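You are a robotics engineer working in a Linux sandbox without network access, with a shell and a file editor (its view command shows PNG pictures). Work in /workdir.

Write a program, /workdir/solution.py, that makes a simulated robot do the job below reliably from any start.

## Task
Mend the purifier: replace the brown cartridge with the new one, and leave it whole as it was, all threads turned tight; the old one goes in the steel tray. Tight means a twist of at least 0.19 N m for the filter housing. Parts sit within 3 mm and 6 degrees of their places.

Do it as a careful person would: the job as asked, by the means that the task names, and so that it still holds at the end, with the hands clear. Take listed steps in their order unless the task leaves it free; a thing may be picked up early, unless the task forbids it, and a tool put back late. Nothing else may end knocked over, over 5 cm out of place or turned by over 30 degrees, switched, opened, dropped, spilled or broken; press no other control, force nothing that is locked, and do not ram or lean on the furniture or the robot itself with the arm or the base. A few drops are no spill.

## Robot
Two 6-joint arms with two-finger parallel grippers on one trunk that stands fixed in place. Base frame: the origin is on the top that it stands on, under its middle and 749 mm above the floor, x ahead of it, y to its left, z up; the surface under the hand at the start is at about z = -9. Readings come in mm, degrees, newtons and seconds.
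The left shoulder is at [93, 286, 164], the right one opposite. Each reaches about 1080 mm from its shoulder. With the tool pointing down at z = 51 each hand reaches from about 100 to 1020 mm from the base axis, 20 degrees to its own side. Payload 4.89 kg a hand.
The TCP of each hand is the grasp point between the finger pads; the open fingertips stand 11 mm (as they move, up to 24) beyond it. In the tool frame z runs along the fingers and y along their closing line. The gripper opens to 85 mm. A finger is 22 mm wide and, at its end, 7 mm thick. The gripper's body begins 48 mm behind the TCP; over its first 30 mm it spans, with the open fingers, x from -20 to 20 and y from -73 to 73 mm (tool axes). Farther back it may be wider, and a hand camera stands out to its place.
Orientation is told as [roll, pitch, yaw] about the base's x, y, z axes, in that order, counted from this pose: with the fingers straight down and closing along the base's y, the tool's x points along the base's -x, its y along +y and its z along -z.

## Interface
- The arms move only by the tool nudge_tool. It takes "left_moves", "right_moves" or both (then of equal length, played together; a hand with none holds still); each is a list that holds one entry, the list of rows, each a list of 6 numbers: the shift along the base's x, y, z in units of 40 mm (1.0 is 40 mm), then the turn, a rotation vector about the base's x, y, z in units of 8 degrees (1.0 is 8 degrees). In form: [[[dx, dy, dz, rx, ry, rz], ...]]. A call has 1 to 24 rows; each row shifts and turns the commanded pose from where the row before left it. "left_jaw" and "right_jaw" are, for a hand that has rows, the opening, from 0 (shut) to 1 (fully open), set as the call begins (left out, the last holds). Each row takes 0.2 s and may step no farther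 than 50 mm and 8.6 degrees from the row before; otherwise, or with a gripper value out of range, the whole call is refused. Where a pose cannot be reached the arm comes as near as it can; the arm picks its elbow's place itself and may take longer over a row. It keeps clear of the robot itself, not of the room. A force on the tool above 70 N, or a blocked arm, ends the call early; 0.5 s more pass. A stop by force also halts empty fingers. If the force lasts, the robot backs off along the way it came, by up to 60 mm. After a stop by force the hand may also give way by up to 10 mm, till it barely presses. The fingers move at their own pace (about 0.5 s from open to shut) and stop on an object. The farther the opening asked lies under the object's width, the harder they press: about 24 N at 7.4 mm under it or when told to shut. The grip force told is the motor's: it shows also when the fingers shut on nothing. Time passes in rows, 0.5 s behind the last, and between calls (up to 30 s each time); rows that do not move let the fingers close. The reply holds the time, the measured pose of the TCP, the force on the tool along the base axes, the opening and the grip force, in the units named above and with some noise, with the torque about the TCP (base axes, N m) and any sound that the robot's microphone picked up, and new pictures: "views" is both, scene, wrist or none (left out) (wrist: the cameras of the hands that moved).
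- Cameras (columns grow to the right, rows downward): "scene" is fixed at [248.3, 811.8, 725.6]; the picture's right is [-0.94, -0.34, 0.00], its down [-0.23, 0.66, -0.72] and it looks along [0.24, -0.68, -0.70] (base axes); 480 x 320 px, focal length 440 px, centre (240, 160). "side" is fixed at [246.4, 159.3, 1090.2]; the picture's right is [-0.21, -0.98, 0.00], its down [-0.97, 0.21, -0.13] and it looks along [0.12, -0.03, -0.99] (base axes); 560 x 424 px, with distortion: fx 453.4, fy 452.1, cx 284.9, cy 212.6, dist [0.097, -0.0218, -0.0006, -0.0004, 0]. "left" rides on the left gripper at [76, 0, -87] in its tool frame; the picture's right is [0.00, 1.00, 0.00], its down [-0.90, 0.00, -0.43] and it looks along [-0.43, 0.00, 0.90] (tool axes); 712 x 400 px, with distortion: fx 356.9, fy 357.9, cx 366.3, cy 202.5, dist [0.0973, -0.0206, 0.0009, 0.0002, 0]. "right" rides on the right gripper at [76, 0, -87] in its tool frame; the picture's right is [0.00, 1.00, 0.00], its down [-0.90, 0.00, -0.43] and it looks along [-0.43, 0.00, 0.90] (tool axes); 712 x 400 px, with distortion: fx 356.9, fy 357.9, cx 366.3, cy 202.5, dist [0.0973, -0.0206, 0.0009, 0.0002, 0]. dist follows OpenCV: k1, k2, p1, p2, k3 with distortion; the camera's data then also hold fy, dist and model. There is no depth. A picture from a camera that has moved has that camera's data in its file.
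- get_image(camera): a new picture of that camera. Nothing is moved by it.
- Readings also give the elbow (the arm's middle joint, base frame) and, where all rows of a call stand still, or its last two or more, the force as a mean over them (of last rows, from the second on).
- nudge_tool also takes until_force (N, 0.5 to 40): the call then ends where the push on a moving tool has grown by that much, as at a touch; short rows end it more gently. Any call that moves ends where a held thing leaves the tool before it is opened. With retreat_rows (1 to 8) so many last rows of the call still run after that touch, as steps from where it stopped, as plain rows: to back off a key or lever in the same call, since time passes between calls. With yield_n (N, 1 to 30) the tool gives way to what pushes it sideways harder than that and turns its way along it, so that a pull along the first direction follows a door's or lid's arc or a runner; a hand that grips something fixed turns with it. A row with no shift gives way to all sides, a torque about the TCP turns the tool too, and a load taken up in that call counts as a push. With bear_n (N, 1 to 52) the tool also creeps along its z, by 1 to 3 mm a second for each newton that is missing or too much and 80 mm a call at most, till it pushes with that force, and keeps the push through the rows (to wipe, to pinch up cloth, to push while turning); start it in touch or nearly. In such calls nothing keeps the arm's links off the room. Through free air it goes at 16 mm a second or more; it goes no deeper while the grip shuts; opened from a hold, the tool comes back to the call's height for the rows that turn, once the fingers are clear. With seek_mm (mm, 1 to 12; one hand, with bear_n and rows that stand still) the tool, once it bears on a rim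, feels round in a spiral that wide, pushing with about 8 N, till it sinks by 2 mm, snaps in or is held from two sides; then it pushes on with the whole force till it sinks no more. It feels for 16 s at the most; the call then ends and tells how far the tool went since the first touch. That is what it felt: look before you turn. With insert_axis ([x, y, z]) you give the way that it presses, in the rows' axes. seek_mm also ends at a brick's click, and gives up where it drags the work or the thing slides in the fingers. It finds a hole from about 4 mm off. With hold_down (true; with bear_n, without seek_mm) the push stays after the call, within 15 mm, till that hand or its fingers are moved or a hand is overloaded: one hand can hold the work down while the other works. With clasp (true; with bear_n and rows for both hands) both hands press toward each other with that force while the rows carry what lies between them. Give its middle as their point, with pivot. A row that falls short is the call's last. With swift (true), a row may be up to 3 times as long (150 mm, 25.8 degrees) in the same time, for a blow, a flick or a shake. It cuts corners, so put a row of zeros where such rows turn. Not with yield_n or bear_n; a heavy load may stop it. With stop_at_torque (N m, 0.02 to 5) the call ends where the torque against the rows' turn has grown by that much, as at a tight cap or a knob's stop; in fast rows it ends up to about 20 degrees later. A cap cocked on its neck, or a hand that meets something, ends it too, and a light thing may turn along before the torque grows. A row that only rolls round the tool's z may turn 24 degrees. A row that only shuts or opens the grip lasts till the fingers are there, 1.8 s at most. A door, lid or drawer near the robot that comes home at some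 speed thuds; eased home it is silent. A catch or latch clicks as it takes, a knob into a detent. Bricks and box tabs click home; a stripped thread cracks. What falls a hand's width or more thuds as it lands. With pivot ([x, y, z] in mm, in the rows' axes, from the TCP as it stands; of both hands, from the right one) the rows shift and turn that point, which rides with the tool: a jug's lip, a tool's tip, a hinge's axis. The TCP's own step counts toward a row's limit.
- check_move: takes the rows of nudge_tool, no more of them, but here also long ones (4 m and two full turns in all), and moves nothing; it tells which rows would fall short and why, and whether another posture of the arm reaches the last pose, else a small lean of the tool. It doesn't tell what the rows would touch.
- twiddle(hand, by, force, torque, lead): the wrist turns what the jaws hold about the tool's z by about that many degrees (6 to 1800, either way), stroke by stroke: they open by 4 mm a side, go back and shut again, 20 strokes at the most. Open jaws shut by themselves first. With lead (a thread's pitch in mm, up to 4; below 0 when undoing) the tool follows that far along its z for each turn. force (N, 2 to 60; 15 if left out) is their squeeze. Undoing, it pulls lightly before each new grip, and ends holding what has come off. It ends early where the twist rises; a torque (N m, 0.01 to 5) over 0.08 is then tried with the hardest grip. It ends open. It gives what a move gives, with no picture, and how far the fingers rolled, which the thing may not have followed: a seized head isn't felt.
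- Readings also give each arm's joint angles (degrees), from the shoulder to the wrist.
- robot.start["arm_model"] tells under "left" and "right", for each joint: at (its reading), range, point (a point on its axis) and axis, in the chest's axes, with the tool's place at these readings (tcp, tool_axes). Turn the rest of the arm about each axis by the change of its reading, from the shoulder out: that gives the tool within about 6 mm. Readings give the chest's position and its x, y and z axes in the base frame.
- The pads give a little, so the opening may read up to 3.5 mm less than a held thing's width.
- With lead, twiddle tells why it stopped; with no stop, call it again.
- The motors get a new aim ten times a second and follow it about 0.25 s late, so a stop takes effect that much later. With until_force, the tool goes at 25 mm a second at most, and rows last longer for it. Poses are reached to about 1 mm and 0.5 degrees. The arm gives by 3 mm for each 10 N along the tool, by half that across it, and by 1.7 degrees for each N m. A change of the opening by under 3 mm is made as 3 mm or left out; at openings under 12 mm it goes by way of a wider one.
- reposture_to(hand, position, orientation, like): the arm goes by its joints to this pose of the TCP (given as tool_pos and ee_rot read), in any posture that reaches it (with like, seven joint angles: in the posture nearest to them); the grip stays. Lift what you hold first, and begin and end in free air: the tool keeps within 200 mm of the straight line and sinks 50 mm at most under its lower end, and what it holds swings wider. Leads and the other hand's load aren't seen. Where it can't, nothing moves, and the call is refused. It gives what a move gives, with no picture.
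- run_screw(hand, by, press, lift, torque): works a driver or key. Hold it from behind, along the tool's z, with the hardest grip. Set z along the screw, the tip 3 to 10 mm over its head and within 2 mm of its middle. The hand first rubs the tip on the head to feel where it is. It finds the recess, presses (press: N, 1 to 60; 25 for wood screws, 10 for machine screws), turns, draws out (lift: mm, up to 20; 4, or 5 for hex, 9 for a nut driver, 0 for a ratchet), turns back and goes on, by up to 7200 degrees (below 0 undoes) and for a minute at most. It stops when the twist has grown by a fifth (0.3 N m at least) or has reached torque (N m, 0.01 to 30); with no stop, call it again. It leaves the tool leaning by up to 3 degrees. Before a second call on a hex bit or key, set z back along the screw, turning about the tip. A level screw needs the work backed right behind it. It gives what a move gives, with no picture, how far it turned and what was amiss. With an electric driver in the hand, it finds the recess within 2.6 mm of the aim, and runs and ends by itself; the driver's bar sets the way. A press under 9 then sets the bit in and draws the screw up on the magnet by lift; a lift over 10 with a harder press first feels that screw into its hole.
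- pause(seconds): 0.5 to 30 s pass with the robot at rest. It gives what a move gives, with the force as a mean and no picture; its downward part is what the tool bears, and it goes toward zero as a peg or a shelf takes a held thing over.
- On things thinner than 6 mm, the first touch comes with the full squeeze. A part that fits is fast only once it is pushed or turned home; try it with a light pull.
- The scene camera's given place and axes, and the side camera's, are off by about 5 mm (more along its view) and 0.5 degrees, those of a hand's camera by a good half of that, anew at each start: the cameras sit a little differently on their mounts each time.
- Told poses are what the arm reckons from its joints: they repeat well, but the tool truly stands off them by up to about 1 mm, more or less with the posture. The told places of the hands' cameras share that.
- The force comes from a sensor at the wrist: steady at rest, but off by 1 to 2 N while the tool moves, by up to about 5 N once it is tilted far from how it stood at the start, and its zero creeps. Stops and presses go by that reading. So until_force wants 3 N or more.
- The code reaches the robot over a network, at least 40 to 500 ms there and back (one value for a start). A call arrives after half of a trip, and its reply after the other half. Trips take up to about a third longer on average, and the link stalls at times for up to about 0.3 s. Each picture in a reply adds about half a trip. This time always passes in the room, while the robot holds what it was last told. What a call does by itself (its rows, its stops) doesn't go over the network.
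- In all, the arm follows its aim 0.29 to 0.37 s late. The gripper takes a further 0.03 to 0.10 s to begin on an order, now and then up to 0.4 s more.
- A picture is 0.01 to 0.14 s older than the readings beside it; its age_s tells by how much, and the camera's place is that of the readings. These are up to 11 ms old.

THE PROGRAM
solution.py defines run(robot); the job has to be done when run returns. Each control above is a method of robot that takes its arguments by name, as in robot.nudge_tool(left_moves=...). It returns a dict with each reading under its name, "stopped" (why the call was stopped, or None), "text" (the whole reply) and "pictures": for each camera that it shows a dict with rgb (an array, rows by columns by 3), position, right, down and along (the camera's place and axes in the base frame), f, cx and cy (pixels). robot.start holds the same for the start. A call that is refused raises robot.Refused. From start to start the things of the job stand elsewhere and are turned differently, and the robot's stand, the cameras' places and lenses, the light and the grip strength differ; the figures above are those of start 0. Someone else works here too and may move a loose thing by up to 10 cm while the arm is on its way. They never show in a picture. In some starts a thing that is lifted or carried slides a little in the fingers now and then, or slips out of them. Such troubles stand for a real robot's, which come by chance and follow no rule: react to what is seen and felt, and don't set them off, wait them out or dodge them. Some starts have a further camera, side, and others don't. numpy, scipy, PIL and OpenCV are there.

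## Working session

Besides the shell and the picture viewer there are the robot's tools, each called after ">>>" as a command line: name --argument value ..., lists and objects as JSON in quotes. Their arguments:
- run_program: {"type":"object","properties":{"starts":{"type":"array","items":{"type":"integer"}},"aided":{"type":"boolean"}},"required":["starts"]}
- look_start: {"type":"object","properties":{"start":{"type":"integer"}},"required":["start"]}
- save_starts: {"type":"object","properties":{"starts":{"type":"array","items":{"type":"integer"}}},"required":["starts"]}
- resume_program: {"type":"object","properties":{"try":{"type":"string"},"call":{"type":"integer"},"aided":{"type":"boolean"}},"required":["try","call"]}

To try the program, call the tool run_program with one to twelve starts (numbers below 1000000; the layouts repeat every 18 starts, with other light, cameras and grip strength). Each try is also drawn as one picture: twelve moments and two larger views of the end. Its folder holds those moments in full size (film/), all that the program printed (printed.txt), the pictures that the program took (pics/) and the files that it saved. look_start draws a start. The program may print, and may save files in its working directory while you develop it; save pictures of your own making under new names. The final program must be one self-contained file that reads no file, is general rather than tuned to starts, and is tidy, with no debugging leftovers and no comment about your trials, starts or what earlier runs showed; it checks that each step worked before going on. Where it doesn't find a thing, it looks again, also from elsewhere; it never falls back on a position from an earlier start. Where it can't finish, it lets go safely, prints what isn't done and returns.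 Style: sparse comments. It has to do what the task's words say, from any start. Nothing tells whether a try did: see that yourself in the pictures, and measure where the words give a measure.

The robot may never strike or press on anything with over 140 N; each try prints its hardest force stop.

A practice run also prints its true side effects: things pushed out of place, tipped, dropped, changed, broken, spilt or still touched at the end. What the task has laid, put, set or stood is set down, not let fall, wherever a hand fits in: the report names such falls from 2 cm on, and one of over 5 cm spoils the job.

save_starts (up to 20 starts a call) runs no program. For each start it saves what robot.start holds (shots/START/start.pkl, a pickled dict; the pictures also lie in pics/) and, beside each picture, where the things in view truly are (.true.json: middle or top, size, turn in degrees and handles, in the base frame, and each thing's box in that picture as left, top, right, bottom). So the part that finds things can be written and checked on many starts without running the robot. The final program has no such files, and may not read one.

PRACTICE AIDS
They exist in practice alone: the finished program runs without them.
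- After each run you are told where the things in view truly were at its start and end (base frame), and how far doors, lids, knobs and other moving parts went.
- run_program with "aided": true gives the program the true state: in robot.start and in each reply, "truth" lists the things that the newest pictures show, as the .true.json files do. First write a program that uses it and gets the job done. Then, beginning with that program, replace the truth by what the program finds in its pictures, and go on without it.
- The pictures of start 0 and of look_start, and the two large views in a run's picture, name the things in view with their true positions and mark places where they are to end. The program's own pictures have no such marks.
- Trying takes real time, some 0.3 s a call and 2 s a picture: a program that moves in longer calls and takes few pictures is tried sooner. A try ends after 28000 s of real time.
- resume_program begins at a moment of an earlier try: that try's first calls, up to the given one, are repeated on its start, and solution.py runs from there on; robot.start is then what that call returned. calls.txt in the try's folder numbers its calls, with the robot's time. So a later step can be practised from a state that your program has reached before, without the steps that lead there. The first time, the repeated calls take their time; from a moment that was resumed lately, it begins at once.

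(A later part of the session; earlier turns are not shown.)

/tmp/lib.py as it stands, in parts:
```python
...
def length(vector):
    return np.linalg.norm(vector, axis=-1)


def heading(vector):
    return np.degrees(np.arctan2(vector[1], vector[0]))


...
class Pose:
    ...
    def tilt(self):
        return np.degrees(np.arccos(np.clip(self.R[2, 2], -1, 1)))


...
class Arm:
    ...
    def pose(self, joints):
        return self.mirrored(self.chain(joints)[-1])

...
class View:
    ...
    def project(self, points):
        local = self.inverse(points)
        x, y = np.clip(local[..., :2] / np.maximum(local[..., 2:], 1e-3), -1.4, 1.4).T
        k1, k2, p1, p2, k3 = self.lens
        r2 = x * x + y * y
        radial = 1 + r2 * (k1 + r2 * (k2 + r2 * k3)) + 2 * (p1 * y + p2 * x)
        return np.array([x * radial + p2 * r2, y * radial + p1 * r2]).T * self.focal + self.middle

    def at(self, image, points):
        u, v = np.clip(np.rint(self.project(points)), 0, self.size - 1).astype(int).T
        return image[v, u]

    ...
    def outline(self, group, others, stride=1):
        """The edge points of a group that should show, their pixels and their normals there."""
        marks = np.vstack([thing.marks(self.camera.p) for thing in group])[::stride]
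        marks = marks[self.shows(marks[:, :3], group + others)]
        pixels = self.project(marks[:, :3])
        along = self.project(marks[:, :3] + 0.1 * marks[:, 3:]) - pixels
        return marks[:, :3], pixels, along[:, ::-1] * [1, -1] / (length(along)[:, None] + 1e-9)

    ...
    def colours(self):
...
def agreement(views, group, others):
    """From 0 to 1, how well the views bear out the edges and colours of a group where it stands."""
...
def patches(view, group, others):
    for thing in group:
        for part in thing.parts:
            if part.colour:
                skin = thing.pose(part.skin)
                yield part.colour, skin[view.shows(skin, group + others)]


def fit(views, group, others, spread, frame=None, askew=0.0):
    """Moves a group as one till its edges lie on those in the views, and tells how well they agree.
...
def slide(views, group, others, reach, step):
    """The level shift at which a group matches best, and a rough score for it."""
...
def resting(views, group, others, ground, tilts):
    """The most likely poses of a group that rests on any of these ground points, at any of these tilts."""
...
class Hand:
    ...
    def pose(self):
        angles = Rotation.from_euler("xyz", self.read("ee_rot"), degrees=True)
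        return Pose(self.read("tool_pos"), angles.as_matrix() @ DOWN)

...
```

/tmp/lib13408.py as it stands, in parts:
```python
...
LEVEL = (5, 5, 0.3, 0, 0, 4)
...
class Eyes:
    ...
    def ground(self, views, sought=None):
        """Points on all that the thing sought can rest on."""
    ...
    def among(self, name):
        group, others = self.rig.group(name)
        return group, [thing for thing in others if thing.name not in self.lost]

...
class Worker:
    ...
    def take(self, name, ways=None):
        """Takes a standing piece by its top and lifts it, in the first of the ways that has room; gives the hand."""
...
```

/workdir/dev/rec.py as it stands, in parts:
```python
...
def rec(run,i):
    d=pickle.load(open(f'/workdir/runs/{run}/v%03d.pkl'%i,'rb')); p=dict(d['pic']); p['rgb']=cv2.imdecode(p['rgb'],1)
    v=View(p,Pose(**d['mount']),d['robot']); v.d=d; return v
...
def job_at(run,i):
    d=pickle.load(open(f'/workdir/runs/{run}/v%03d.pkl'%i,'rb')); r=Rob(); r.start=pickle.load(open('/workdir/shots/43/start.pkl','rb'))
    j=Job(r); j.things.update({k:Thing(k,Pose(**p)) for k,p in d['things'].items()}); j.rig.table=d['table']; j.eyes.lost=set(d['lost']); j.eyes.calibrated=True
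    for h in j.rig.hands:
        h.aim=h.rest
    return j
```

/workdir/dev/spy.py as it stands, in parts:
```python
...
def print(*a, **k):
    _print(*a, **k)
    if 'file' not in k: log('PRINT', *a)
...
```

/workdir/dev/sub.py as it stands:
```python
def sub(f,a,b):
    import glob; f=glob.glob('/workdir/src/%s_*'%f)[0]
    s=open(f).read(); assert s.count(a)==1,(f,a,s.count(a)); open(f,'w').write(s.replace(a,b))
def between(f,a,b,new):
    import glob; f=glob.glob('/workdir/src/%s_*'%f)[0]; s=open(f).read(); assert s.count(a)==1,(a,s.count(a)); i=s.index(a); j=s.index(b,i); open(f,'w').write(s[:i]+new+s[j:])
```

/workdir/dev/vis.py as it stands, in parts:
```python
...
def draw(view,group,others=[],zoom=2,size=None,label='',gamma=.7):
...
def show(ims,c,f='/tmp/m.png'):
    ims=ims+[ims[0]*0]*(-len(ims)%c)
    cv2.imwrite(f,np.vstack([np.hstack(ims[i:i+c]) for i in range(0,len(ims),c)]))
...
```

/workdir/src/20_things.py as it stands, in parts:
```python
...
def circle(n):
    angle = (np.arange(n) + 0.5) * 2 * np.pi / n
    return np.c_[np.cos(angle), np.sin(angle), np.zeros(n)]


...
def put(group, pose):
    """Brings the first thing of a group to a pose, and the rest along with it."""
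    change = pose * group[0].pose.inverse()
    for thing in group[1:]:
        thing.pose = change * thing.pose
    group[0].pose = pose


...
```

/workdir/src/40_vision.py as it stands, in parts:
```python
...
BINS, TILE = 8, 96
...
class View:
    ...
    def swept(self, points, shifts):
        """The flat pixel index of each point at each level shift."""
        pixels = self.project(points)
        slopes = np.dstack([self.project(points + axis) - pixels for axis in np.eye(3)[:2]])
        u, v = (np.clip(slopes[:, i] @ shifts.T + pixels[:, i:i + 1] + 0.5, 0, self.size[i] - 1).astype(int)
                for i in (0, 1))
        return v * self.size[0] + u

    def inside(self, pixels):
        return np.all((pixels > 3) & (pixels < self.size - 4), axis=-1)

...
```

>>> run_program --starts '[4017,4018,4019,4020,4024,4026,4027,4028,4030,4031]' --aided true

```text
start 4017: the program ran to its end; ended at 879 s after 377 calls; force stops 0; side effects: none; picture: runs/054_start4017/film.png
truly, at the start (base frame, mm): purifier base middle [279.0, 186.0, 91.0], turned -99.0 degrees; new cartridge middle [358.0, 367.0, 17.0], turned 42.0 degrees; carbon block middle [277.0, 166.0, 83.0], turned -99.0 degrees; guard cage middle [291.0, 260.0, 87.0], turned -99.0 degrees; guard cage middle [277.0, 166.0, 87.0], turned -99.0 degrees; locking bar middle [284.0, 213.0, 162.0], turned -98.0 degrees; filter housing middle [290.0, 260.0, 97.0], turned -99.0 degrees; filter housing middle [276.0, 166.0, 97.0], turned -99.0 degrees; brown cartridge middle [291.0, 260.0, 83.0], turned -99.0 degrees; scrap top [398.0, -145.0, 2.0], turned -119.0 degrees; peg stand middle [286.0, 474.0, 11.0], turned -108.0 degrees; steel tray middle [398.0, -145.0, 18.0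], turned -119.0 degrees; purifier leaflet middle [569.0, 184.0, 131.0], turned -79.0 degrees
truly, at the end (base frame, mm): purifier base middle [279.0, 186.0, 91.0], turned -98.0 degrees; new cartridge middle [291.0, 260.0, 83.0], turned 66.0 degrees; carbon block middle [276.0, 167.0, 83.0], turned -99.0 degrees; guard cage middle [291.0, 261.0, 87.0], turned -100.0 degrees; guard cage middle [276.0, 167.0, 87.0], turned -99.0 degrees; locking bar middle [283.0, 214.0, 162.0], turned -99.0 degrees; filter housing middle [290.0, 260.0, 97.0], turned -82.0 degrees; filter housing middle [276.0, 167.0, 97.0], turned -98.0 degrees; brown cartridge middle [398.0, -143.0, 44.0], turned 149.0 degrees; scrap top [398.0, -145.0, 2.0], turned -119.0 degrees; purifier leaflet middle [569.0, 184.0, 131.0], turned -79.0 degrees; peg stand middle [286.0, 474.0, 11.0], turned -108.0 degrees
Trying to unscrew the housing: the housing is not in the fingers
Trying to put the brown cartridge in the tray: the old does not come free
Trying to put the new cartridge in: the new does not come free
The cartridge is replaced and the purifier is closed.

start 4018: the program ran to its end; ended at 746 s after 263 calls; force stops 0; side effects: none; picture: runs/054_start4018/film.png
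truly, at the start (base frame, mm): purifier base middle [318.0, 13.0, 85.0], turned -115.0 degrees; new cartridge middle [268.0, 454.0, 11.0], turned -18.0 degrees; carbon block middle [309.0, -5.0, 77.0], turned -115.0 degrees; guard cage middle [349.0, 81.0, 81.0], turned -115.0 degrees; guard cage middle [309.0, -5.0, 81.0], turned -115.0 degrees; locking bar middle [329.0, 38.0, 155.0], turned -115.0 degrees; filter housing middle [349.0, 81.0, 90.0], turned -115.0 degrees; filter housing middle [309.0, -5.0, 90.0], turned -115.0 degrees; brown cartridge middle [349.0, 81.0, 77.0], turned -115.0 degrees; scrap top [251.0, -293.0, -4.0], turned -119.0 degrees; purifier leaflet middle [553.0, -55.0, 124.0], turned -86.0 degrees; peg stand middle [356.0, 292.0, 5.0], turned -114.0 degrees; steel tray middle [251.0, -293.0, 12.0], turned -119.0 degrees
truly, at the end (base frame, mm): purifier base middle [317.0, 14.0, 85.0], turned -115.0 degrees; new cartridge middle [349.0, 81.0, 77.0], turned -157.0 degrees; carbon block middle [309.0, -5.0, 77.0], turned -115.0 degrees; guard cage middle [349.0, 81.0, 81.0], turned -114.0 degrees; guard cage middle [309.0, -5.0, 81.0], turned -115.0 degrees; locking bar middle [329.0, 39.0, 155.0], turned -115.0 degrees; filter housing middle [349.0, 82.0, 90.0], turned -119.0 degrees; filter housing middle [309.0, -5.0, 90.0], turned -115.0 degrees; brown cartridge middle [268.0, -303.0, 37.0], turned 151.0 degrees; scrap top [251.0, -293.0, -4.0], turned -119.0 degrees; peg stand middle [356.0, 292.0, 5.0], turned -114.0 degrees
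The cartridge is replaced and the purifier is closed.

start 4019: the program ran to its end; ended at 795 s after 299 calls; force stops 0; side effects: none; picture: runs/054_start4019/film.png
truly, at the start (base frame, mm): purifier base middle [254.0, 82.0, 91.0], turned -89.0 degrees; new cartridge middle [358.0, 315.0, 52.0], turned 160.0 degrees; carbon block middle [254.0, 62.0, 84.0], turned -89.0 degrees; guard cage middle [252.0, 157.0, 88.0], turned -89.0 degrees; guard cage middle [254.0, 62.0, 88.0], turned -89.0 degrees; locking bar middle [253.0, 109.0, 162.0], turned -89.0 degrees; filter housing middle [252.0, 157.0, 97.0], turned -89.0 degrees; filter housing middle [254.0, 62.0, 97.0], turned -89.0 degrees; brown cartridge middle [252.0, 157.0, 84.0], turned -89.0 degrees; scrap top [217.0, -210.0, 3.0], turned -74.0 degrees; purifier leaflet middle [543.0, 48.0, 131.0], turned -114.0 degrees; peg stand middle [388.0, 351.0, 12.0], turned -86.0 degrees
truly, at the end (base frame, mm): purifier base middle [253.0, 83.0, 91.0], turned -89.0 degrees; new cartridge middle [251.0, 158.0, 84.0], turned 103.0 degrees; carbon block middle [254.0, 63.0, 84.0], turned -89.0 degrees; guard cage middle [252.0, 158.0, 88.0], turned -85.0 degrees; guard cage middle [254.0, 63.0, 88.0], turned -89.0 degrees; locking bar middle [253.0, 111.0, 162.0], turned -89.0 degrees; filter housing middle [252.0, 158.0, 97.0], turned -65.0 degrees; filter housing middle [254.0, 63.0, 97.0], turned -89.0 degrees; brown cartridge middle [230.0, -174.0, 44.0], turned -149.0 degrees; scrap top [217.0, -210.0, 3.0], turned -74.0 degrees; peg stand middle [388.0, 351.0, 12.0], turned -86.0 degrees
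Trying to put the cage back: the cage is not where it was
Trying to put the locking bar back: the bar is not where it was
The cartridge is replaced and the purifier is closed.

start 4020: the program ran to its end; ended at 729 s after 304 calls; force stops 0; side effects: none; picture: runs/054_start4020/film.png
truly, at the start (base frame, mm): purifier base middle [271.0, 19.0, 87.0], turned -102.0 degrees; new cartridge middle [198.0, 248.0, 12.0], turned 131.0 degrees; carbon block middle [267.0, 0.0, 79.0], turned -102.0 degrees; guard cage middle [288.0, 92.0, 83.0], turned -102.0 degrees; guard cage middle [267.0, 0.0, 83.0], turned -102.0 degrees; locking bar middle [277.0, 46.0, 158.0], turned -102.0 degrees; filter housing middle [288.0, 92.0, 92.0], turned -102.0 degrees; filter housing middle [267.0, 0.0, 92.0], turned -102.0 degrees; brown cartridge middle [288.0, 92.0, 79.0], turned -102.0 degrees; scrap top [174.0, -256.0, -2.0], turned -118.0 degrees; purifier leaflet middle [480.0, -138.0, 127.0], turned -87.0 degrees; peg stand middle [309.0, 315.0, 7.0], turned -112.0 degrees
truly, at the end (base frame, mm): purifier base middle [271.0, 19.0, 87.0], turned -102.0 degrees; new cartridge middle [288.0, 92.0, 79.0], turned 92.0 degrees; carbon block middle [267.0, 0.0, 79.0], turned -102.0 degrees; guard cage middle [288.0, 92.0, 83.0], turned -101.0 degrees; guard cage middle [267.0, 0.0, 83.0], turned -102.0 degrees; locking bar middle [278.0, 46.0, 158.0], turned -102.0 degrees; filter housing middle [287.0, 92.0, 92.0], turned -167.0 degrees; filter housing middle [267.0, 0.0, 92.0], turned -102.0 degrees; brown cartridge middle [194.0, -267.0, 39.0], turned -148.0 degrees; scrap top [174.0, -256.0, -2.0], turned -118.0 degrees; purifier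 leaflet middle [480.0, -138.0, 127.0], turned -87.0 degrees; peg stand middle [309.0, 315.0, 7.0], turned -112.0 degrees
Trying to put the cage back: the cage is not where it was
Trying to screw the housing tight: the housing is not where it was
The cartridge is replaced and the purifier is closed.

start 4024: the program ran to its end; ended at 626 s after 266 calls; force stops 0; side effects: none; picture: runs/054_start4024/film.png
truly, at the start (base frame, mm): purifier base middle [318.0, 95.0, 84.0], turned -74.0 degrees; new cartridge middle [354.0, 390.0, 45.0], turned -123.0 degrees; carbon block middle [324.0, 76.0, 76.0], turned -74.0 degrees; guard cage middle [297.0, 167.0, 80.0], turned -74.0 degrees; guard cage middle [324.0, 76.0, 80.0], turned -74.0 degrees; locking bar middle [311.0, 122.0, 155.0], turned -74.0 degrees; filter housing middle [297.0, 167.0, 90.0], turned -74.0 degrees; filter housing middle [324.0, 76.0, 90.0], turned -74.0 degrees; brown cartridge middle [297.0, 167.0, 76.0], turned -74.0 degrees; scrap top [387.0, -152.0, -5.0], turned -81.0 degrees; peg stand middle [312.0, 423.0, 4.0], turned -82.0 degrees; purifier leaflet middle [591.0, 186.0, 124.0], turned -88.0 degrees; steel tray middle [387.0, -152.0, 11.0], turned -81.0 degrees
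truly, at the end (base frame, mm): purifier base middle [318.0, 95.0, 84.0], turned -74.0 degrees; new cartridge middle [297.0, 168.0, 76.0], turned 162.0 degrees; carbon block middle [324.0, 76.0, 76.0], turned -74.0 degrees; guard cage middle [297.0, 166.0, 80.0], turned -77.0 degrees; guard cage middle [324.0, 76.0, 80.0], turned -74.0 degrees; locking bar middle [310.0, 122.0, 155.0], turned -74.0 degrees; filter housing middle [297.0, 167.0, 90.0], turned -75.0 degrees; filter housing middle [323.0, 76.0, 90.0], turned -74.0 degrees; brown cartridge middle [387.0, -152.0, 37.0], turned -64.0 degrees; scrap top [387.0, -152.0, -5.0], turned -81.0 degrees; purifier leaflet middle [591.0, 186.0, 124.0], turned -88.0 degrees; peg stand middle [312.0, 423.0, 4.0], turned -82.0 degrees
Trying to put the locking bar back: the bar is not where it was
The cartridge is replaced and the purifier is closed.

start 4026: the program ran to its end; ended at 941 s after 337 calls; force stops 0; side effects: none; picture: runs/054_start4026/film.png
truly, at the start (base frame, mm): purifier base middle [277.0, 112.0, 91.0], turned -81.0 degrees; new cartridge middle [381.0, 368.0, 52.0], turned -162.0 degrees; carbon block middle [281.0, 92.0, 84.0], turned -81.0 degrees; guard cage middle [265.0, 186.0, 88.0], turned -81.0 degrees; guard cage middle [281.0, 92.0, 88.0], turned -81.0 degrees; locking bar middle [273.0, 139.0, 162.0], turned -81.0 degrees; filter housing middle [265.0, 186.0, 97.0], turned -81.0 degrees; filter housing middle [281.0, 92.0, 97.0], turned -81.0 degrees; brown cartridge middle [265.0, 186.0, 84.0], turned -81.0 degrees; scrap top [362.0, -151.0, 3.0], turned -73.0 degrees; purifier leaflet middle [587.0, 67.0, 131.0], turned -84.0 degrees; steel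 tray middle [362.0, -151.0, 19.0], turned -73.0 degrees; peg stand middle [360.0, 328.0, 12.0], turned -99.0 degrees
truly, at the end (base frame, mm): purifier base middle [277.0, 113.0, 91.0], turned -81.0 degrees; new cartridge middle [266.0, 187.0, 84.0], turned 118.0 degrees; carbon block middle [280.0, 93.0, 84.0], turned -81.0 degrees; guard cage middle [266.0, 187.0, 88.0], turned -81.0 degrees; guard cage middle [280.0, 93.0, 88.0], turned -81.0 degrees; locking bar middle [274.0, 140.0, 162.0], turned 99.0 degrees; filter housing middle [265.0, 187.0, 97.0], turned -88.0 degrees; filter housing middle [280.0, 93.0, 97.0], turned -81.0 degrees; brown cartridge middle [363.0, -150.0, 44.0], turned -90.0 degrees; scrap top [362.0, -151.0, 3.0], turned -73.0 degrees; peg stand middle [360.0, 328.0, 12.0], turned -99.0 degrees
Trying to put the cage back: the cage is not where it was
Trying to put the locking bar back: the bar is not where it was
Trying to put the locking bar back: the bar is not where it was
The cartridge is replaced and the purifier is closed.

start 4027: the program ran to its end; ended at 685 s after 296 calls; force stops 0; side effects: none; picture: runs/054_start4027/film.png
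truly, at the start (base frame, mm): purifier base middle [218.0, -23.0, 89.0], turned -137.0 degrees; new cartridge middle [383.0, 254.0, 50.0], turned -110.0 degrees; carbon block middle [203.0, -36.0, 81.0], turned -137.0 degrees; guard cage middle [273.0, 28.0, 85.0], turned -137.0 degrees; guard cage middle [203.0, -36.0, 85.0], turned -137.0 degrees; locking bar middle [238.0, -4.0, 160.0], turned -137.0 degrees; filter housing middle [273.0, 28.0, 94.0], turned -137.0 degrees; filter housing middle [203.0, -36.0, 94.0], turned -137.0 degrees; brown cartridge middle [273.0, 28.0, 81.0], turned -137.0 degrees; scrap top [245.0, -358.0, 0.0], turned -138.0 degrees; purifier leaflet middle [526.0, -123.0, 129.0], turned -104.0 degrees; peg stand middle [391.0, 284.0, 9.0], turned -91.0 degrees
truly, at the end (base frame, mm): purifier base middle [218.0, -23.0, 89.0], turned -137.0 degrees; new cartridge middle [272.0, 29.0, 81.0], turned 146.0 degrees; guard cage middle [272.0, 28.0, 85.0], turned -139.0 degrees; guard cage middle [203.0, -36.0, 85.0], turned -137.0 degrees; locking bar middle [238.0, -4.0, 160.0], turned -137.0 degrees; filter housing middle [272.0, 28.0, 94.0], turned -55.0 degrees; filter housing middle [203.0, -36.0, 94.0], turned -137.0 degrees; brown cartridge middle [269.0, -337.0, 42.0], turned 149.0 degrees; scrap top [245.0, -358.0, 0.0], turned -138.0 degrees; peg stand middle [391.0, 284.0, 9.0], turned -91.0 degrees; purifier leaflet middle [526.0, -123.0, 129.0], turned -104.0 degrees
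Trying to put the cage back: the cage is not where it was
Trying to screw the housing tight: the housing is not where it was
The cartridge is replaced and the purifier is closed.

start 4028: the program ran to its end; ended at 696 s after 296 calls; force stops 0; side effects: none; picture: runs/054_start4028/film.png
truly, at the start (base frame, mm): purifier base middle [311.0, 63.0, 88.0], turned -134.0 degrees; new cartridge middle [468.0, 353.0, 13.0], turned -126.0 degrees; carbon block middle [297.0, 49.0, 80.0], turned -134.0 degrees; guard cage middle [362.0, 117.0, 84.0], turned -134.0 degrees; guard cage middle [297.0, 49.0, 84.0], turned -134.0 degrees; locking bar middle [330.0, 83.0, 159.0], turned -134.0 degrees; filter housing middle [362.0, 117.0, 93.0], turned -134.0 degrees; filter housing middle [297.0, 49.0, 93.0], turned -134.0 degrees; brown cartridge middle [362.0, 117.0, 80.0], turned -134.0 degrees; scrap top [263.0, -206.0, -1.0], turned -103.0 degrees; purifier leaflet middle [552.0, 27.0, 128.0], turned -104.0 degrees; peg stand middle [348.0, 393.0, 8.0], turned -127.0 degrees; steel tray middle [263.0, -206.0, 15.0], turned -103.0 degrees
truly, at the end (base frame, mm): purifier base middle [311.0, 63.0, 88.0], turned -134.0 degrees; new cartridge middle [362.0, 117.0, 80.0], turned -11.0 degrees; carbon block middle [297.0, 49.0, 80.0], turned -134.0 degrees; guard cage middle [363.0, 118.0, 84.0], turned -134.0 degrees; guard cage middle [297.0, 49.0, 84.0], turned -134.0 degrees; locking bar middle [330.0, 82.0, 159.0], turned -134.0 degrees; filter housing middle [362.0, 117.0, 93.0], turned -21.0 degrees; filter housing middle [297.0, 48.0, 93.0], turned -134.0 degrees; brown cartridge middle [263.0, -206.0, 41.0], turned -151.0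 degrees; scrap top [263.0, -206.0, -1.0], turned -103.0 degrees; peg stand middle [348.0, 393.0, 8.0], turned -127.0 degrees
Trying to put the new cartridge in: the new is not where it was
Trying to put the cage back: the cage is not where it was
The cartridge is replaced and the purifier is closed.

start 4030: the program ran to its end; ended at 744 s after 306 calls; force stops 0; side effects: none; picture: runs/054_start4030/film.png
truly, at the start (base frame, mm): purifier base middle [276.0, 199.0, 92.0], turned -52.0 degrees; new cartridge middle [356.0, 434.0, 52.0], turned 161.0 degrees; carbon block middle [289.0, 183.0, 84.0], turned -52.0 degrees; guard cage middle [230.0, 257.0, 88.0], turned -52.0 degrees; guard cage middle [289.0, 183.0, 88.0], turned -52.0 degrees; locking bar middle [259.0, 220.0, 162.0], turned -52.0 degrees; filter housing middle [230.0, 257.0, 97.0], turned -52.0 degrees; filter housing middle [289.0, 183.0, 97.0], turned -52.0 degrees; brown cartridge middle [230.0, 257.0, 84.0], turned -52.0 degrees; scrap top [269.0, -185.0, 3.0], turned -89.0 degrees; purifier leaflet middle [536.0, 83.0, 131.0], turned -84.0 degrees; peg stand middle [312.0, 420.0, 12.0], turned -104.0 degrees; steel tray middle [269.0, -185.0, 19.0], turned -89.0 degrees
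truly, at the end (base frame, mm): purifier base middle [275.0, 200.0, 92.0], turned -52.0 degrees; new cartridge middle [229.0, 260.0, 84.0], turned 50.0 degrees; carbon block middle [287.0, 184.0, 84.0], turned -52.0 degrees; guard cage middle [229.0, 259.0, 88.0], turned -54.0 degrees; guard cage middle [287.0, 184.0, 88.0], turned -52.0 degrees; locking bar middle [258.0, 222.0, 162.0], turned -52.0 degrees; filter housing middle [229.0, 259.0, 97.0], turned -80.0 degrees; filter housing middle [288.0, 184.0, 97.0], turned -52.0 degrees; brown cartridge middle [271.0, -187.0, 44.0], turned -91.0 degrees; scrap top [269.0, -185.0, 3.0], turned -89.0 degrees; peg stand middle [312.0, 420.0, 12.0], turned -104.0 degrees
Trying to put the locking bar back: the bar is not where it was
Trying to put the locking bar back: the bar is nowhere to be seen
The cartridge is replaced and the purifier is closed.

start 4031: the program ran to its end; ended at 770 s after 306 calls; force stops 0; side effects: none; picture: runs/054_start4031/film.png
truly, at the start (base frame, mm): purifier base middle [264.0, 209.0, 87.0], turned -80.0 degrees; new cartridge middle [215.0, 534.0, 12.0], turned -125.0 degrees; carbon block middle [268.0, 190.0, 79.0], turned -80.0 degrees; guard cage middle [252.0, 283.0, 83.0], turned -80.0 degrees; guard cage middle [268.0, 190.0, 83.0], turned -80.0 degrees; locking bar middle [260.0, 236.0, 157.0], turned -80.0 degrees; filter housing middle [252.0, 283.0, 92.0], turned -80.0 degrees; filter housing middle [268.0, 190.0, 92.0], turned -80.0 degrees; brown cartridge middle [252.0, 283.0, 79.0], turned -80.0 degrees; scrap top [286.0, -119.0, -2.0], turned -119.0 degrees; purifier leaflet middle [586.0, 74.0, 126.0], turned -81.0 degrees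; peg stand middle [321.0, 447.0, 7.0], turned -88.0 degrees; steel tray middle [286.0, -119.0, 14.0], turned -119.0 degrees
truly, at the end (base frame, mm): purifier base middle [264.0, 210.0, 87.0], turned -80.0 degrees; new cartridge middle [251.0, 284.0, 79.0], turned -94.0 degrees; carbon block middle [268.0, 191.0, 79.0], turned -80.0 degrees; guard cage middle [251.0, 284.0, 83.0], turned -78.0 degrees; guard cage middle [268.0, 191.0, 83.0], turned -80.0 degrees; locking bar middle [259.0, 237.0, 157.0], turned -80.0 degrees; filter housing middle [251.0, 284.0, 92.0], turned -83.0 degrees; filter housing middle [268.0, 191.0, 92.0], turned -80.0 degrees; brown cartridge middle [285.0, -121.0, 39.0], turned -59.0 degrees; scrap top [286.0, -119.0, -2.0], turned -119.0 degrees; peg stand middle [321.0, 447.0, 7.0], turned -88.0 degrees
Trying to put the cage back: the cage is not where it was
The cartridge is replaced and the purifier is closed.
```

```bash
cd /workdir && for s in 4026 4030; do echo == $s; grep -h "SHIFTED" runs/054_start$s/log.txt; sed -n '/MOVED bar/,$p' runs/054_start$s/log.txt; done; grep -H " search" runs/054_*/log.txt | awk -F: '$2+0>100' | cut -c10-
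```

```text
== 4026
 126.8 SHIFTED bar [ 56.  132.4  -1.1]
 334.6 SHIFTED cage [421.   82.5  -1.1]
 672.2 MOVED bar
 672.2 STEP put the locking bar back
 679.0  confirm v46 l bar 0.05 [0. 0. 0.] err [ 84.4 -33.    0. ] FAIL
 679.0 PRINT Trying to put the locking bar back: the bar is not where it was
 705.7  search bar 0.53 [ 45.  125.5  15.7] tilt 109 err [ 2.1  1.2 -4.5]  225s
 755.9  confirm v53 l bar 0.54 [ 0.4  0.2 -0. ] err [ 2.4  1.4 -4.5] 
 762.7  confirm v54 l bar 0.45 [-0.2  3.1  0.1] err [ 2.2  4.5 -4.4] 
 766.5   close bar 43.9 30.9 [0.2 0.7 3.4] 
 777.7  held v55 bar 0.53 [-23.5  -0.1  18.8] [48.3 -0.2] open 43.9 err [  0.8  -1.5 -10.8] 1.0s
 790.0   touch set_down [ 1.1 -0.4  8.4] [0.7 0.  1.7] True
 794.7  confirm v56 l bar 0.47 [-3.2  1.7 -0. ] err [-3.7  0.5 -4.5] 
 794.7  set_down l bar [497.1 337.7  15.8] tilt 109 
 814.1  confirm v57 l bar 0.36 [0. 0. 0.] err [-3.7  0.5 -4.5] FAIL
 814.1 PRINT Trying to put the locking bar back: the bar is not where it was
 866.1  search bar 0.91 [490.7 352.5  -0.8] tilt 0 err [0.7 0.5 0.2]  105s
 905.8  confirm v70 l bar 0.92 [-0.5 -0.3  0.1] err [0.1 0.2 0.3] 
 912.5  confirm v71 l bar 0.87 [-0.1 -0.2  0.2] err [ 0.  -0.1  0.5] 
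 915.6   close bar 13.9 30.8 [0.6 0.1 0.6] 
 923.8  held v72 bar 0.77 [-0.  -0.2 35.4] [0.7 0.1] open 13.9 err [ 0.2 -0.3  0.8] 1.1s
 923.8  confirm v72 l purifier 0.81 [ 0.2 -1.3 -0. ] err [ 0.5 -1.   0.9] 
 931.4   touch insert [-0.1 -0.1 13.2] [ 0.4  0.8 -0.7] True
 936.1  confirm v73 l bar 0.88 [0.5 0.8 0.1] err [-0.4 -0.   1. ] 
 936.1 STEP take the hands away
 941.1 PRINT The cartridge is replaced and the purifier is closed.
== 4030
 113.4 SHIFTED bar [ 63.8 114.   -0.4]
 557.9 MOVED bar
 557.9 STEP put the locking bar back
 569.6  confirm v39 l bar 0.03 [0. 0. 0.] err [86.9 25.6  0.6] FAIL
 569.6 PRINT Trying to put the locking bar back: the bar is not where it was
 591.5  search bar 0.02 [149.9 139.6  -0.4] tilt 0 err [86.9 25.6  0.6] FAIL 225s
 591.5 PRINT Trying to put the locking bar back: the bar is nowhere to be seen
 652.9  search bar 0.88 [ 63.6 113.2  -0.5] tilt 0 err [ 0.6 -0.8  0.5]  106s
 691.7  confirm v57 l bar 0.89 [-0.3  0.2  0. ] err [ 0.2 -0.6  0.6] 
 697.3  confirm v58 l bar 0.81 [0.2 0.2 0.2] err [ 0.5 -0.5  0.8] 
 699.6   close bar 14.0 28.5 [ 1.  -0.8  0.1] 
 705.7  held v59 bar 0.72 [-0.2  0.1 36.7] [1.5 0.2] open 14.0 err [-0.3 -0.3  0.6] 1.3s
 705.7  confirm v59 l purifier 0.88 [-1.  1.  0.] err [-0.8  0.8  0.3] 
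 712.0   touch insert [ 0.8 -0.2 19. ] [ 1.2 -1.9  0. ] True
 714.0  held v60 bar 0.74 [-0.   0.1 36.4] [1.5 0.1] open 14.0 err [-0.1  0.3  0.7] 1.2s
 714.0  confirm v60 l purifier 0.87 [0.1 0.2 0. ] err [-0.7  1.   0.3] 
 717.9   touch insert [-0.  -0.2 20.2] [ 0.6 -1.   0.4] True
 719.8  held v61 bar 0.68 [-0.   0.4 36.6] [1.5 0.1] open 14.0 err [-0.   0.1  1.2] 1.2s
 719.8  confirm v61 l purifier 0.86 [0.1 0.1 0. ] err [-0.6  1.1  0.3] 
 723.7   touch insert [ 1.  -0.9 19.3] [ 1.9 -3.4 -0.9] True
 725.7  held v62 bar 0.71 [ 0.1  0.  36.5] [1.5 0.1] open 14.0 err [-0.3  0.1  0.7] 1.3s
 725.7  confirm v62 l purifier 0.89 [-0.2 -0.   0. ] err [-0.7  1.1  0.4] 
 729.8   touch insert [ 0.3 -1.2 19.8] [ 1.  -1.3 -0.2] True
 731.7  held v63 bar 0.69 [ 0.2  0.1 36.2] [1.4 0.1] open 14.0 err [-0.4  0.   1.1] 1.1s
 731.7  confirm v63 l purifier 0.88 [ 0.5 -0.1 -0. ] err [-0.3  0.9  0.4] 
 736.8   touch insert [ 1.  -0.3  6.9] [ 1.1 -0.5  1.6] True
 740.5  confirm v64 l bar 0.82 [-0.  -1.2  0. ] err [-0.2 -0.6  1.4] 
 740.5 STEP take the hands away
 743.8 PRINT The cartridge is replaced and the purifier is closed.
start4017/log.txt: 295.0  search housing 0.83 [291.  261.3  38.1] tilt 0 err [1.  1.3 0.6]  5s
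start4019/log.txt: 450.3  search cage 0.85 [438.8 235.1  -1.2] tilt 0 err [ 0.8 -0.9  0.3]  6s
start4019/log.txt: 689.1  search bar 0.89 [ 39.7 144.6  -1.2] tilt 0 err [-0.3 -0.4 -0.2]  64s
start4020/log.txt: 467.4  search cage 0.78 [111.4 197.9  -5.3] tilt 0 err [ 0.4 -0.1  1.2]  3s
start4020/log.txt: 559.3  search housing 0.79 [ 71.1 136.2  -5.3] tilt 0 err [ 0.1 -0.8  1.2]  8s
start4024/log.txt: 558.0  search bar 0.84 [ 80.3 107.6  -8.3] tilt 0 err [-0.7 -0.4  0.7]  62s
start4026/log.txt: 460.4  search cage 0.82 [422.4  82.   -1.1] tilt 0 err [ 0.4 -0.   0.4]  5s
start4026/log.txt: 705.7  search bar 0.53 [ 45.  125.5  15.7] tilt 109 err [ 2.1  1.2 -4.5]  225s
start4026/log.txt: 866.1  search bar 0.91 [490.7 352.5  -0.8] tilt 0 err [0.7 0.5 0.2]  105s
start4027/log.txt: 405.8  search cage 0.84 [462.  147.1  -2.6] tilt 0 err [-1.  -0.9  0.9]  5s
start4027/log.txt: 494.6  search housing 0.79 [ 73.3 146.1  -2.8] tilt 0 err [ 0.3 -0.9  0.7]  6s
start4028/log.txt: 407.1  search new 0.92 [134.2 154.5  -4.4] tilt 0 err [0.2 1.5 0.1]  16s
start4028/log.txt: 481.3  search cage 0.82 [446.9 337.   -4.2] tilt 0 err [-0.1  1.   0.3]  5s
start4030/log.txt: 591.5  search bar 0.02 [149.9 139.6  -0.4] tilt 0 err [86.9 25.6  0.6] FAIL 225s
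start4030/log.txt: 652.9  search bar 0.88 [ 63.6 113.2  -0.5] tilt 0 err [ 0.6 -0.8  0.5]  106s
start4031/log.txt: 495.1  search cage 0.83 [341.5 331.2  -5.7] tilt 0 err [-1.5  0.2  0.8]  5s
```

```bash
cd /workdir/dev && cat > t_4026.py <<'E'
from rec import *
ims=[]
for run,last,p in (('054_start4026',52,(56,132.4)),('054_start4030',45,(63.8,114))):
    j=job_at(run,last); e=j.eyes; views=[rec(run,i) for i in range(last-5,last+1)]
    g,o=e.among('bar'); put(g,Pose((*p,g[0].pose.p[2]),g[0].pose.R))
    print(run,[v.d['pose']['p'] for v in views][-1],'fit',fit(views,g,o,LEVEL),[round(agreement([v],g,o),2) for v in views])
    gr=e.ground(views,'bar'); print(' nearest ground',length(gr-g[0].pose.p).min(), gr[:,0].min())
    v=views[-1]
    for c,s in patches(v,g,o): print(' colour',c,v.at(v.colours[c],s).mean(),v.at(v.rgb,s).mean(0))
    im=draw(v,g,o,zoom=1)
    for q in v.project(gr): cv2.circle(im,tuple(int(a) for a in q),1,(255,255,255),-1)
    ims+=[im,cv2.cvtColor(np.uint8(255*v.colours['white']),cv2.COLOR_GRAY2BGR)]
show(ims,2)
E
python3 t_4026.py; grep -n "bar" ../src/20_things.py
```

```text
054_start4026 [240.6  99.  399.8] fit 0.8536769104450854 [np.float64(0.0), np.float64(0.0), np.float64(0.0), np.float64(0.0), np.float64(0.06), np.float64(0.86)]
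 nearest ground 4.529822156474474 10.0
 colour white 1.0 [83.6 77.6 66. ]
054_start4030 [249.4 139.1 399.9] fit 0.8527325722171355 [np.float64(0.0), np.float64(0.41), np.float64(0.0), np.float64(0.18), np.float64(0.4), np.float64(0.87)]
 nearest ground 4.663053520507925 10.0
 colour white 0.913153 [70.3 73.2 78. ]
70:    "bar": [Part((64.5, 15.1), 0, 8, "lh", "white", corner=0.5), Part((21.6, 6.8), 8, 30, "h", corner=3),
90:    "bar": Piece(14, 36, (SPAN / 2, 0, BAR_Z), 17, 8, (20, 24)),
100:TILTS = {**dict.fromkeys(FIXTURES, [0]), **dict.fromkeys(PIECES, [0, 90]), "leaflet": [60], "bar": [0, 109]}
```

View /tmp/m.png

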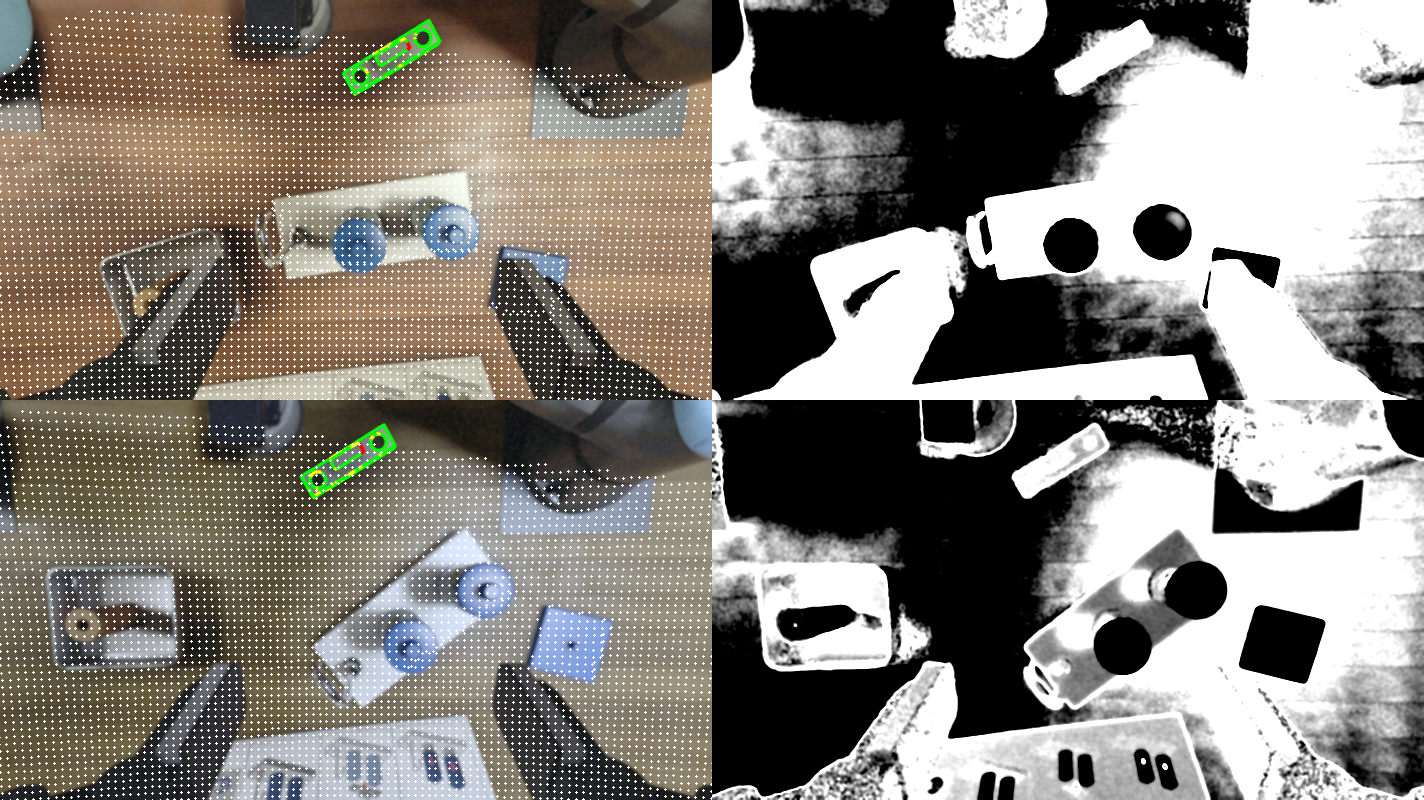

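```bash
cd /workdir/dev && cat > t_4026.py <<'E'
from rec import *
import time
run,last,p=(('054_start4026',52,(56,132.4)),('054_start4030',45,(63.8,114)))[int(sys.argv[1])]
j=job_at(run,last); e=j.eyes; views=[rec(run,i) for i in range(last-5,last+1)]
g,o=e.among('bar'); gr=e.ground(views,'bar'); true=Pose((*p,g[0].pose.p[2]),g[0].pose.R)
LIB.leading=lambda f,c: sorted(f,key=first,reverse=True)
t=time.time(); F=resting(views,g,o,gr,[0,109]); print(run,len(F),round(time.time()-t),'25th',F[24][0])
print([(i,round(s)) for i,(s,P) in enumerate(F) if length(P.p-true.p)<8 and P.tilt()<5][:3])
print([(round(s),*P.p[:2].round().tolist(),round(P.tilt())) for s,P in F[:25]])
put(g,Pose((96,96,true.p[2]),true.R)); print(slide(views,g,o,48,4),slide(views[-1:],g,o,48,4),[len(v.outline(g,o,2)[0]) for v in views])
E
python3 t_4026.py 0 > /tmp/a.txt & python3 t_4026.py 1; wait; cat /tmp/a.txt
```

```text
054_start4030 4442 58 25th 40184.88588228282
[(95, 33630), (225, 29644), (354, 27248)]
[(55001, 204.0, -192.0, 109), (54627, 204.0, -192.0, 109), (52446, 208.0, -200.0, 109), (52225, 208.0, -192.0, 109), (49643, 332.0, -188.0, 109), (46340, 320.0, -188.0, 0), (46074, 324.0, -188.0, 109), (45738, 320.0, -188.0, 0), (45203, 212.0, -192.0, 109), (45023, 212.0, -192.0, 109), (44805, 316.0, -188.0, 0), (44692, 216.0, -192.0, 109), (44280, 129.0, 716.0, 109), (44271, 104.0, 712.0, 109), (44260, 126.0, 715.0, 109), (44126, 212.0, -188.0, 109), (43743, 324.0, -192.0, 109), (43307, 332.0, -200.0, 109), (43146, 240.0, 816.0, 109), (42066, 104.0, 708.0, 109), (41189, 25.0, 150.0, 109), (41055, 268.0, -256.0, 109), (40415, 184.0, 708.0, 109), (40379, 268.0, -256.0, 109), (40185, 332.0, -188.0, 109)]
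(np.float64(33629.76431257918), array([-32.,  16.,   0.], dtype=float32)) (np.float64(55674.8578593568), array([-32.,  20.,   0.], dtype=float32)) [0, 54, 33, 55, 67, 131]
054_start4026 4079 59 25th 43482.534881295505
[(441, 27621), (758, 22506), (874, 21062)]
[(49416, 220.0, 796.0, 109), (46776, 712.0, 296.0, 109), (46650, 420.0, -143.0, 109), (46578, 424.0, -135.0, 109), (46572, 383.0, -212.0, 109), (45754, 420.0, -127.0, 109), (45583, -48.0, 28.0, 109), (45365, 304.0, -181.0, 109), (45303, 304.0, -181.0, 109), (45019, 112.0, 684.0, 109), (44897, 304.0, -177.0, 109), (44708, 308.0, -163.0, 109), (44702, 308.0, -167.0, 109), (44684, 420.0, -143.0, 109), (44630, 105.0, 692.0, 109), (44333, 424.0, -131.0, 109), (44166, 379.0, -216.0, 109), (44138, 304.0, -177.0, 109), (44130, 308.0, -175.0, 109), (43924, -48.0, 36.0, 109), (43902, 379.0, -216.0, 109), (43780, 41.0, 130.0, 109), (43624, -34.0, 45.0, 109), (43566, 312.0, -183.0, 109), (43483, -45.0, 44.0, 109)]
(np.float64(27613.994879497386), array([-40.,  36.,   0.], dtype=float32)) (np.float64(60820.60847255161), array([-40.,  36.,   0.], dtype=float32)) [0, 42, 28, 55, 57, 131]
```

```bash
cd /workdir/dev && cp ../src/40_vision.py /tmp/40_before.py && python3 - <<'E'
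from sub import sub,between
between(40,'    def swept(','    def inside(','''    def swept(self, maps, points, shifts, layers=0):
        """At each level shift, the sum of the maps over the points that stay in the picture, and their number."""
        pixels, (width, height) = self.project(points), self.size
        slopes = np.dstack([self.project(points + axis) - pixels for axis in np.eye(3)[:2]])
        u, v = ((slopes[:, i] @ shifts.T + pixels[:, i:i + 1] + 0.5).astype(int) for i in (0, 1))
        kept = (u > 0) & (u < width) & (v > 0) & (v < height)
        values = maps.take((layers * height + v) * width + u, mode="clip")
        return np.array([(values * kept).sum(axis=0), kept.sum(axis=0)])

''')
between(40,'    edges, tints = [np.zeros((30','    return scores.max()','''    edges, tints = np.array([[0.0], [30]]), np.array([[0.5], [1]])
    for view in views:
        points, _, normals = view.outline(group, others, 2)
        if len(points) > 5:
            bins = np.rint(heading(normals.T) * BINS / 180).astype(int) % BINS
            edges = edges + view.swept(view.edge_maps, points, shifts, bins[:, None])
            for colour, skin in patches(view, group, others):
                tints = tints + view.swept(view.colours[colour], skin[::3], shifts)
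    scores = edges[0] / edges[1] * (0.2 + tints[0] / tints[1])
''')
E
python3 t_4026.py 0 > /tmp/a.txt & python3 t_4026.py 1; wait; cat /tmp/a.txt; cat t_replay.py; ls ../runs | grep -c start; ls ../runs/*/v001.pkl | cut -d/ -f3 | cut -d_ -f1 | uniq -c | tr '\n' ' '
```

```text
054_start4030 4460 62 25th 163.32411669693985
[(0, 228), (7, 186), (8, 184)]
[(228, 64.0, 116.0, 0), (216, 204.0, -192.0, 109), (215, 204.0, -192.0, 109), (206, 208.0, -200.0, 109), (205, 208.0, -192.0, 109), (195, 332.0, -188.0, 109), (192, 53.0, 106.0, 109), (186, 60.0, 112.0, 0), (184, 60.0, 116.0, 0), (182, 320.0, -188.0, 0), (181, 324.0, -188.0, 109), (180, 320.0, -188.0, 0), (178, 212.0, -192.0, 109), (177, 212.0, -192.0, 109), (177, 244.0, 780.0, 109), (176, 316.0, -188.0, 0), (176, 216.0, -192.0, 109), (174, 129.0, 716.0, 109), (174, 104.0, 712.0, 109), (174, 126.0, 715.0, 109), (174, 212.0, -188.0, 109), (172, 324.0, -192.0, 109), (170, 332.0, -200.0, 109), (166, 104.0, 708.0, 109), (163, 152.0, 708.0, 109)]
(np.float64(229.1170845550195), array([-32.,  20.,   0.], dtype=float32)) (np.float64(219.0803107875003), array([-32.,  20.,   0.], dtype=float32)) [0, 54, 33, 55, 67, 131]
054_start4026 4135 61 25th 172.76888942195652
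[(0, 241), (3, 192), (10, 181)]
[(241, 56.0, 132.0, 0), (195, 420.0, -127.0, 109), (193, 424.0, -135.0, 109), (192, 56.0, 132.0, 0), (190, 220.0, 784.0, 109), (187, 424.0, -131.0, 109), (186, 424.0, -135.0, 109), (184, 712.0, 296.0, 109), (184, 420.0, -143.0, 109), (183, 383.0, -212.0, 109), (181, 56.0, 132.0, 0), (179, 304.0, -181.0, 109), (178, 304.0, -181.0, 109), (177, 112.0, 684.0, 109), (177, 304.0, -177.0, 109), (176, 308.0, -163.0, 109), (176, 308.0, -167.0, 109), (176, 420.0, -143.0, 109), (176, 45.0, 126.0, 109), (176, 105.0, 692.0, 109), (174, 379.0, -216.0, 109), (174, 416.0, -137.0, 109), (174, 304.0, -177.0, 109), (174, 308.0, -175.0, 109), (173, 379.0, -216.0, 109)]
(np.float64(240.5012931034483), array([-40.,  36.,   0.], dtype=float32)) (np.float64(239.291904047976), array([-40.,  36.,   0.], dtype=float32)) [0, 42, 28, 55, 57, 131]
"replays the first survey of a final-build run from its pics"
from rec import *
import json,time
def pictures(run):
    for f in sorted(glob.glob(f'/workdir/runs/{run}/pics/*.png')):
        b=os.path.basename(f)
        if not b.startswith('000'): yield b[4:-4],int(b[:3]),dict(json.load(open(f[:-4]+'.json')),rgb=cv2.imread(f)[...,::-1].copy())
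CAM=Pose((76,0,-87),Rotation.from_matrix(np.c_[[0,1,0],[-.903,0,-.43],[-.43,0,.903]]).as_matrix())
def replay(run):
    r=Rob(); r.start=dict(pickle.load(open('/workdir/shots/43/start.pkl','rb'))); j=Job(r); it=pictures(run); j.seen=[]
    def look(s,hand):
        name,k,p=next(it); assert name==hand.name,(name,k)
        P=Pose(p['position'],Rotation.from_matrix(np.c_[p['right'],p['down'],p['along']]).as_matrix())*CAM.inverse()
        R=s.rig.reply; R[name+'_tool_pos']=P.p; R[name+'_ee_rot']=Rotation.from_matrix(P.R@DOWN).as_euler('xyz',degrees=True); R[name+'_joint angles']=np.insert(hand.arm.joints(P),2,0); hand.aim=P
        v=View(p,s.mounts[hand],np.r_[hand.body(),hand.other.body()]); j.seen.append(v); return v
    Eyes.look=look; Hand.go=lambda *a,**k:None
    j.eyes.survey(SURVEY_SHIFTS[:1]); return j
if __name__=='__main__':
    bf=LIB.best_fit
    def best(views,group,others,poses,spread,*a,**k):
        r=bf(views,group,others,poses,spread,*a,**k)
        if len(poses)>1 and group[0].name!='fingers': print('  ',group[0].name,len(poses),spread,'%.2f'%r,group[0].pose.p,'tilt %.0f'%group[0].pose.tilt())
        return r
    LIB.best_fit=best
    for run_ in sys.argv[1:]:
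        j=replay(run_); print(run_,{n:(t.centre.round().tolist(),round(t.pose.tilt())) for n,t in j.things.items() if n in('new','stand','tray')})
176
      4 017      12 025      12 030      12 031       1 032      11 033       1 037       1 039       1 040       9 042      12 052       6 053      10 054 
```

```bash
cd /workdir/dev && cat t_search.py; sed -n 1,22p spy.py; cat t_margin.py
```

```text
from rec import *
import time
NAMES = dict(purifier='purifier base', bar='locking bar', housing='filter housing', cage='guard cage', stopper='bore stopper', old='brown cartridge', new='new cartridge', stand='peg stand', tray='steel tray',leaflet='purifier leaflet')
_b=LIB.best_fit; SC=[]
def bf(v,g,o,poses,*a,**k):
    r=_b(v,g,o,poses,*a,**k)
    if sys._getframe(1).f_code.co_name in('search','trace'): SC.append(round(float(r),2))
    return r
LIB.best_fit=bf
for arg in sys.argv[1:]:
    run,ks=arg.split(':'); S=surveys(run); bg=[rec(run,i) for i in S[0]]
    for k in map(int,ks.split(',')) if ks else range(1,len(S)):
        vs=[rec(run,i) for i in S[k]]; j=job_at(run,S[k][0]); e=j.eyes
        for v in bg: v.remount([w.mount for w in vs if w.d['hand']==v.d['hand']][0])
        e.background=bg; T=[t for v in vs for t in v.d['truth'] or []]
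        for name in (*FIXTURES,*PIECES):
            SC.clear(); t=time.time(); lost=name in e.lost
            if lost or e.in_sight(vs,name) and not e.trace(vs,name,6,CLEAR):
                try: e.search(vs,name); r=''
                except Trouble: r='FAIL'
                th=j.things[name]; c=[(th.centre-t['centre'],t['tilt']) for t in T if t['name']==NAMES[name]]
                print(run,k,name,'lost'*lost,SC,th.centre,'tilt %.0f'%th.pose.tilt(),'err',*(min(c,key=lambda x:length(x[0])) if c else '?'),r,'%ds'%(time.time()-t),flush=True)
            e.lost.discard(name)


# ---- development only
import sys, time, pickle, traceback
np.set_printoptions(precision=1, suppress=True, linewidth=200)
NAMES = dict(purifier='purifier base', bar='locking bar', housing='filter housing', cage='guard cage', stopper='bore stopper', old='brown cartridge', new='new cartridge', stand='peg stand', tray='steel tray')
MID = dict(bar=16, housing=66.5, cage=40.5, stopper=1, old=41.5, new=41.5, stand=13, tray=20)
class S: log = None; rig = None; score = []; n = 0; rec = []
def log(*a): print('%6.1f' % S.rig.reply['clock'], *a, file=S.log, flush=True)
def err(name):
    if name not in NAMES: return ''
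    mid = S.rig.things[name].pose((75, 0, 93) if name == 'purifier' else (0, 0, MID[name]))
    c = [np.array(t['centre']) for t in S.rig.reply.get('truth', []) if t['name'] == NAMES[name]]
    return 'err %s' % min((mid - p for p in c), key=length) if c else ''
def spy(cls, fn, after):
    old = getattr(cls, fn)
    def new(self, *a, **k):
        before = {n: t.pose for n, t in S.rig.things.items()}; r = 'FAIL'; t = time.process_time()
        try:
            r = old(self, *a, **k); return r
        finally: after(self, a, r, before, time.process_time() - t)
    setattr(cls, fn, new)
"true and best false scores of the first survey"
from t_replay import *
bf=LIB.best_fit; C=[]
def best(views,group,others,poses,spread,*a,**k):
    r=bf(views,group,others,poses,spread,*a,**k)
    if sys._getframe(1).f_code.co_name=='search': C.append((group[0].name,r,group[0].centre,group[0].pose.tilt()))
    return r
LIB.best_fit=best; ft=LIB.fit; PL=[]
def fit2(v,g,*a,**k):
    r=ft(v,g,*a,**k)
    if g[0].name=='plinth': PL.append('%.2f'%r)
    return r
LIB.fit=fit2
for run_ in sys.argv[1:]:
    C.clear(); PL.clear(); out=[PL]
    try: j=replay(run_)
    except Exception as e: print(run_,'EXC',repr(e)); continue
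    for n in ('stand','tray','new'):
        c=j.things[n].centre; a=max(s for m,s,p,t in C if m==n and length(p-c)<30); b,p=max([(s,p) for m,s,p,t in C if m==n and length(p-c)>40],key=first,default=(0,c))
        out.append('%s %.2f/%.2f'%(n[:3],a,b)+(' %d,%d'%tuple(c[:2]) if n in('stand','new') else '')+(' !(%d,%d)'%tuple(p[:2]) if a-b<.12 else ''))
    print(run_[9:],int(run_[9:])%18,*out,sep=' | ',flush=True)
```

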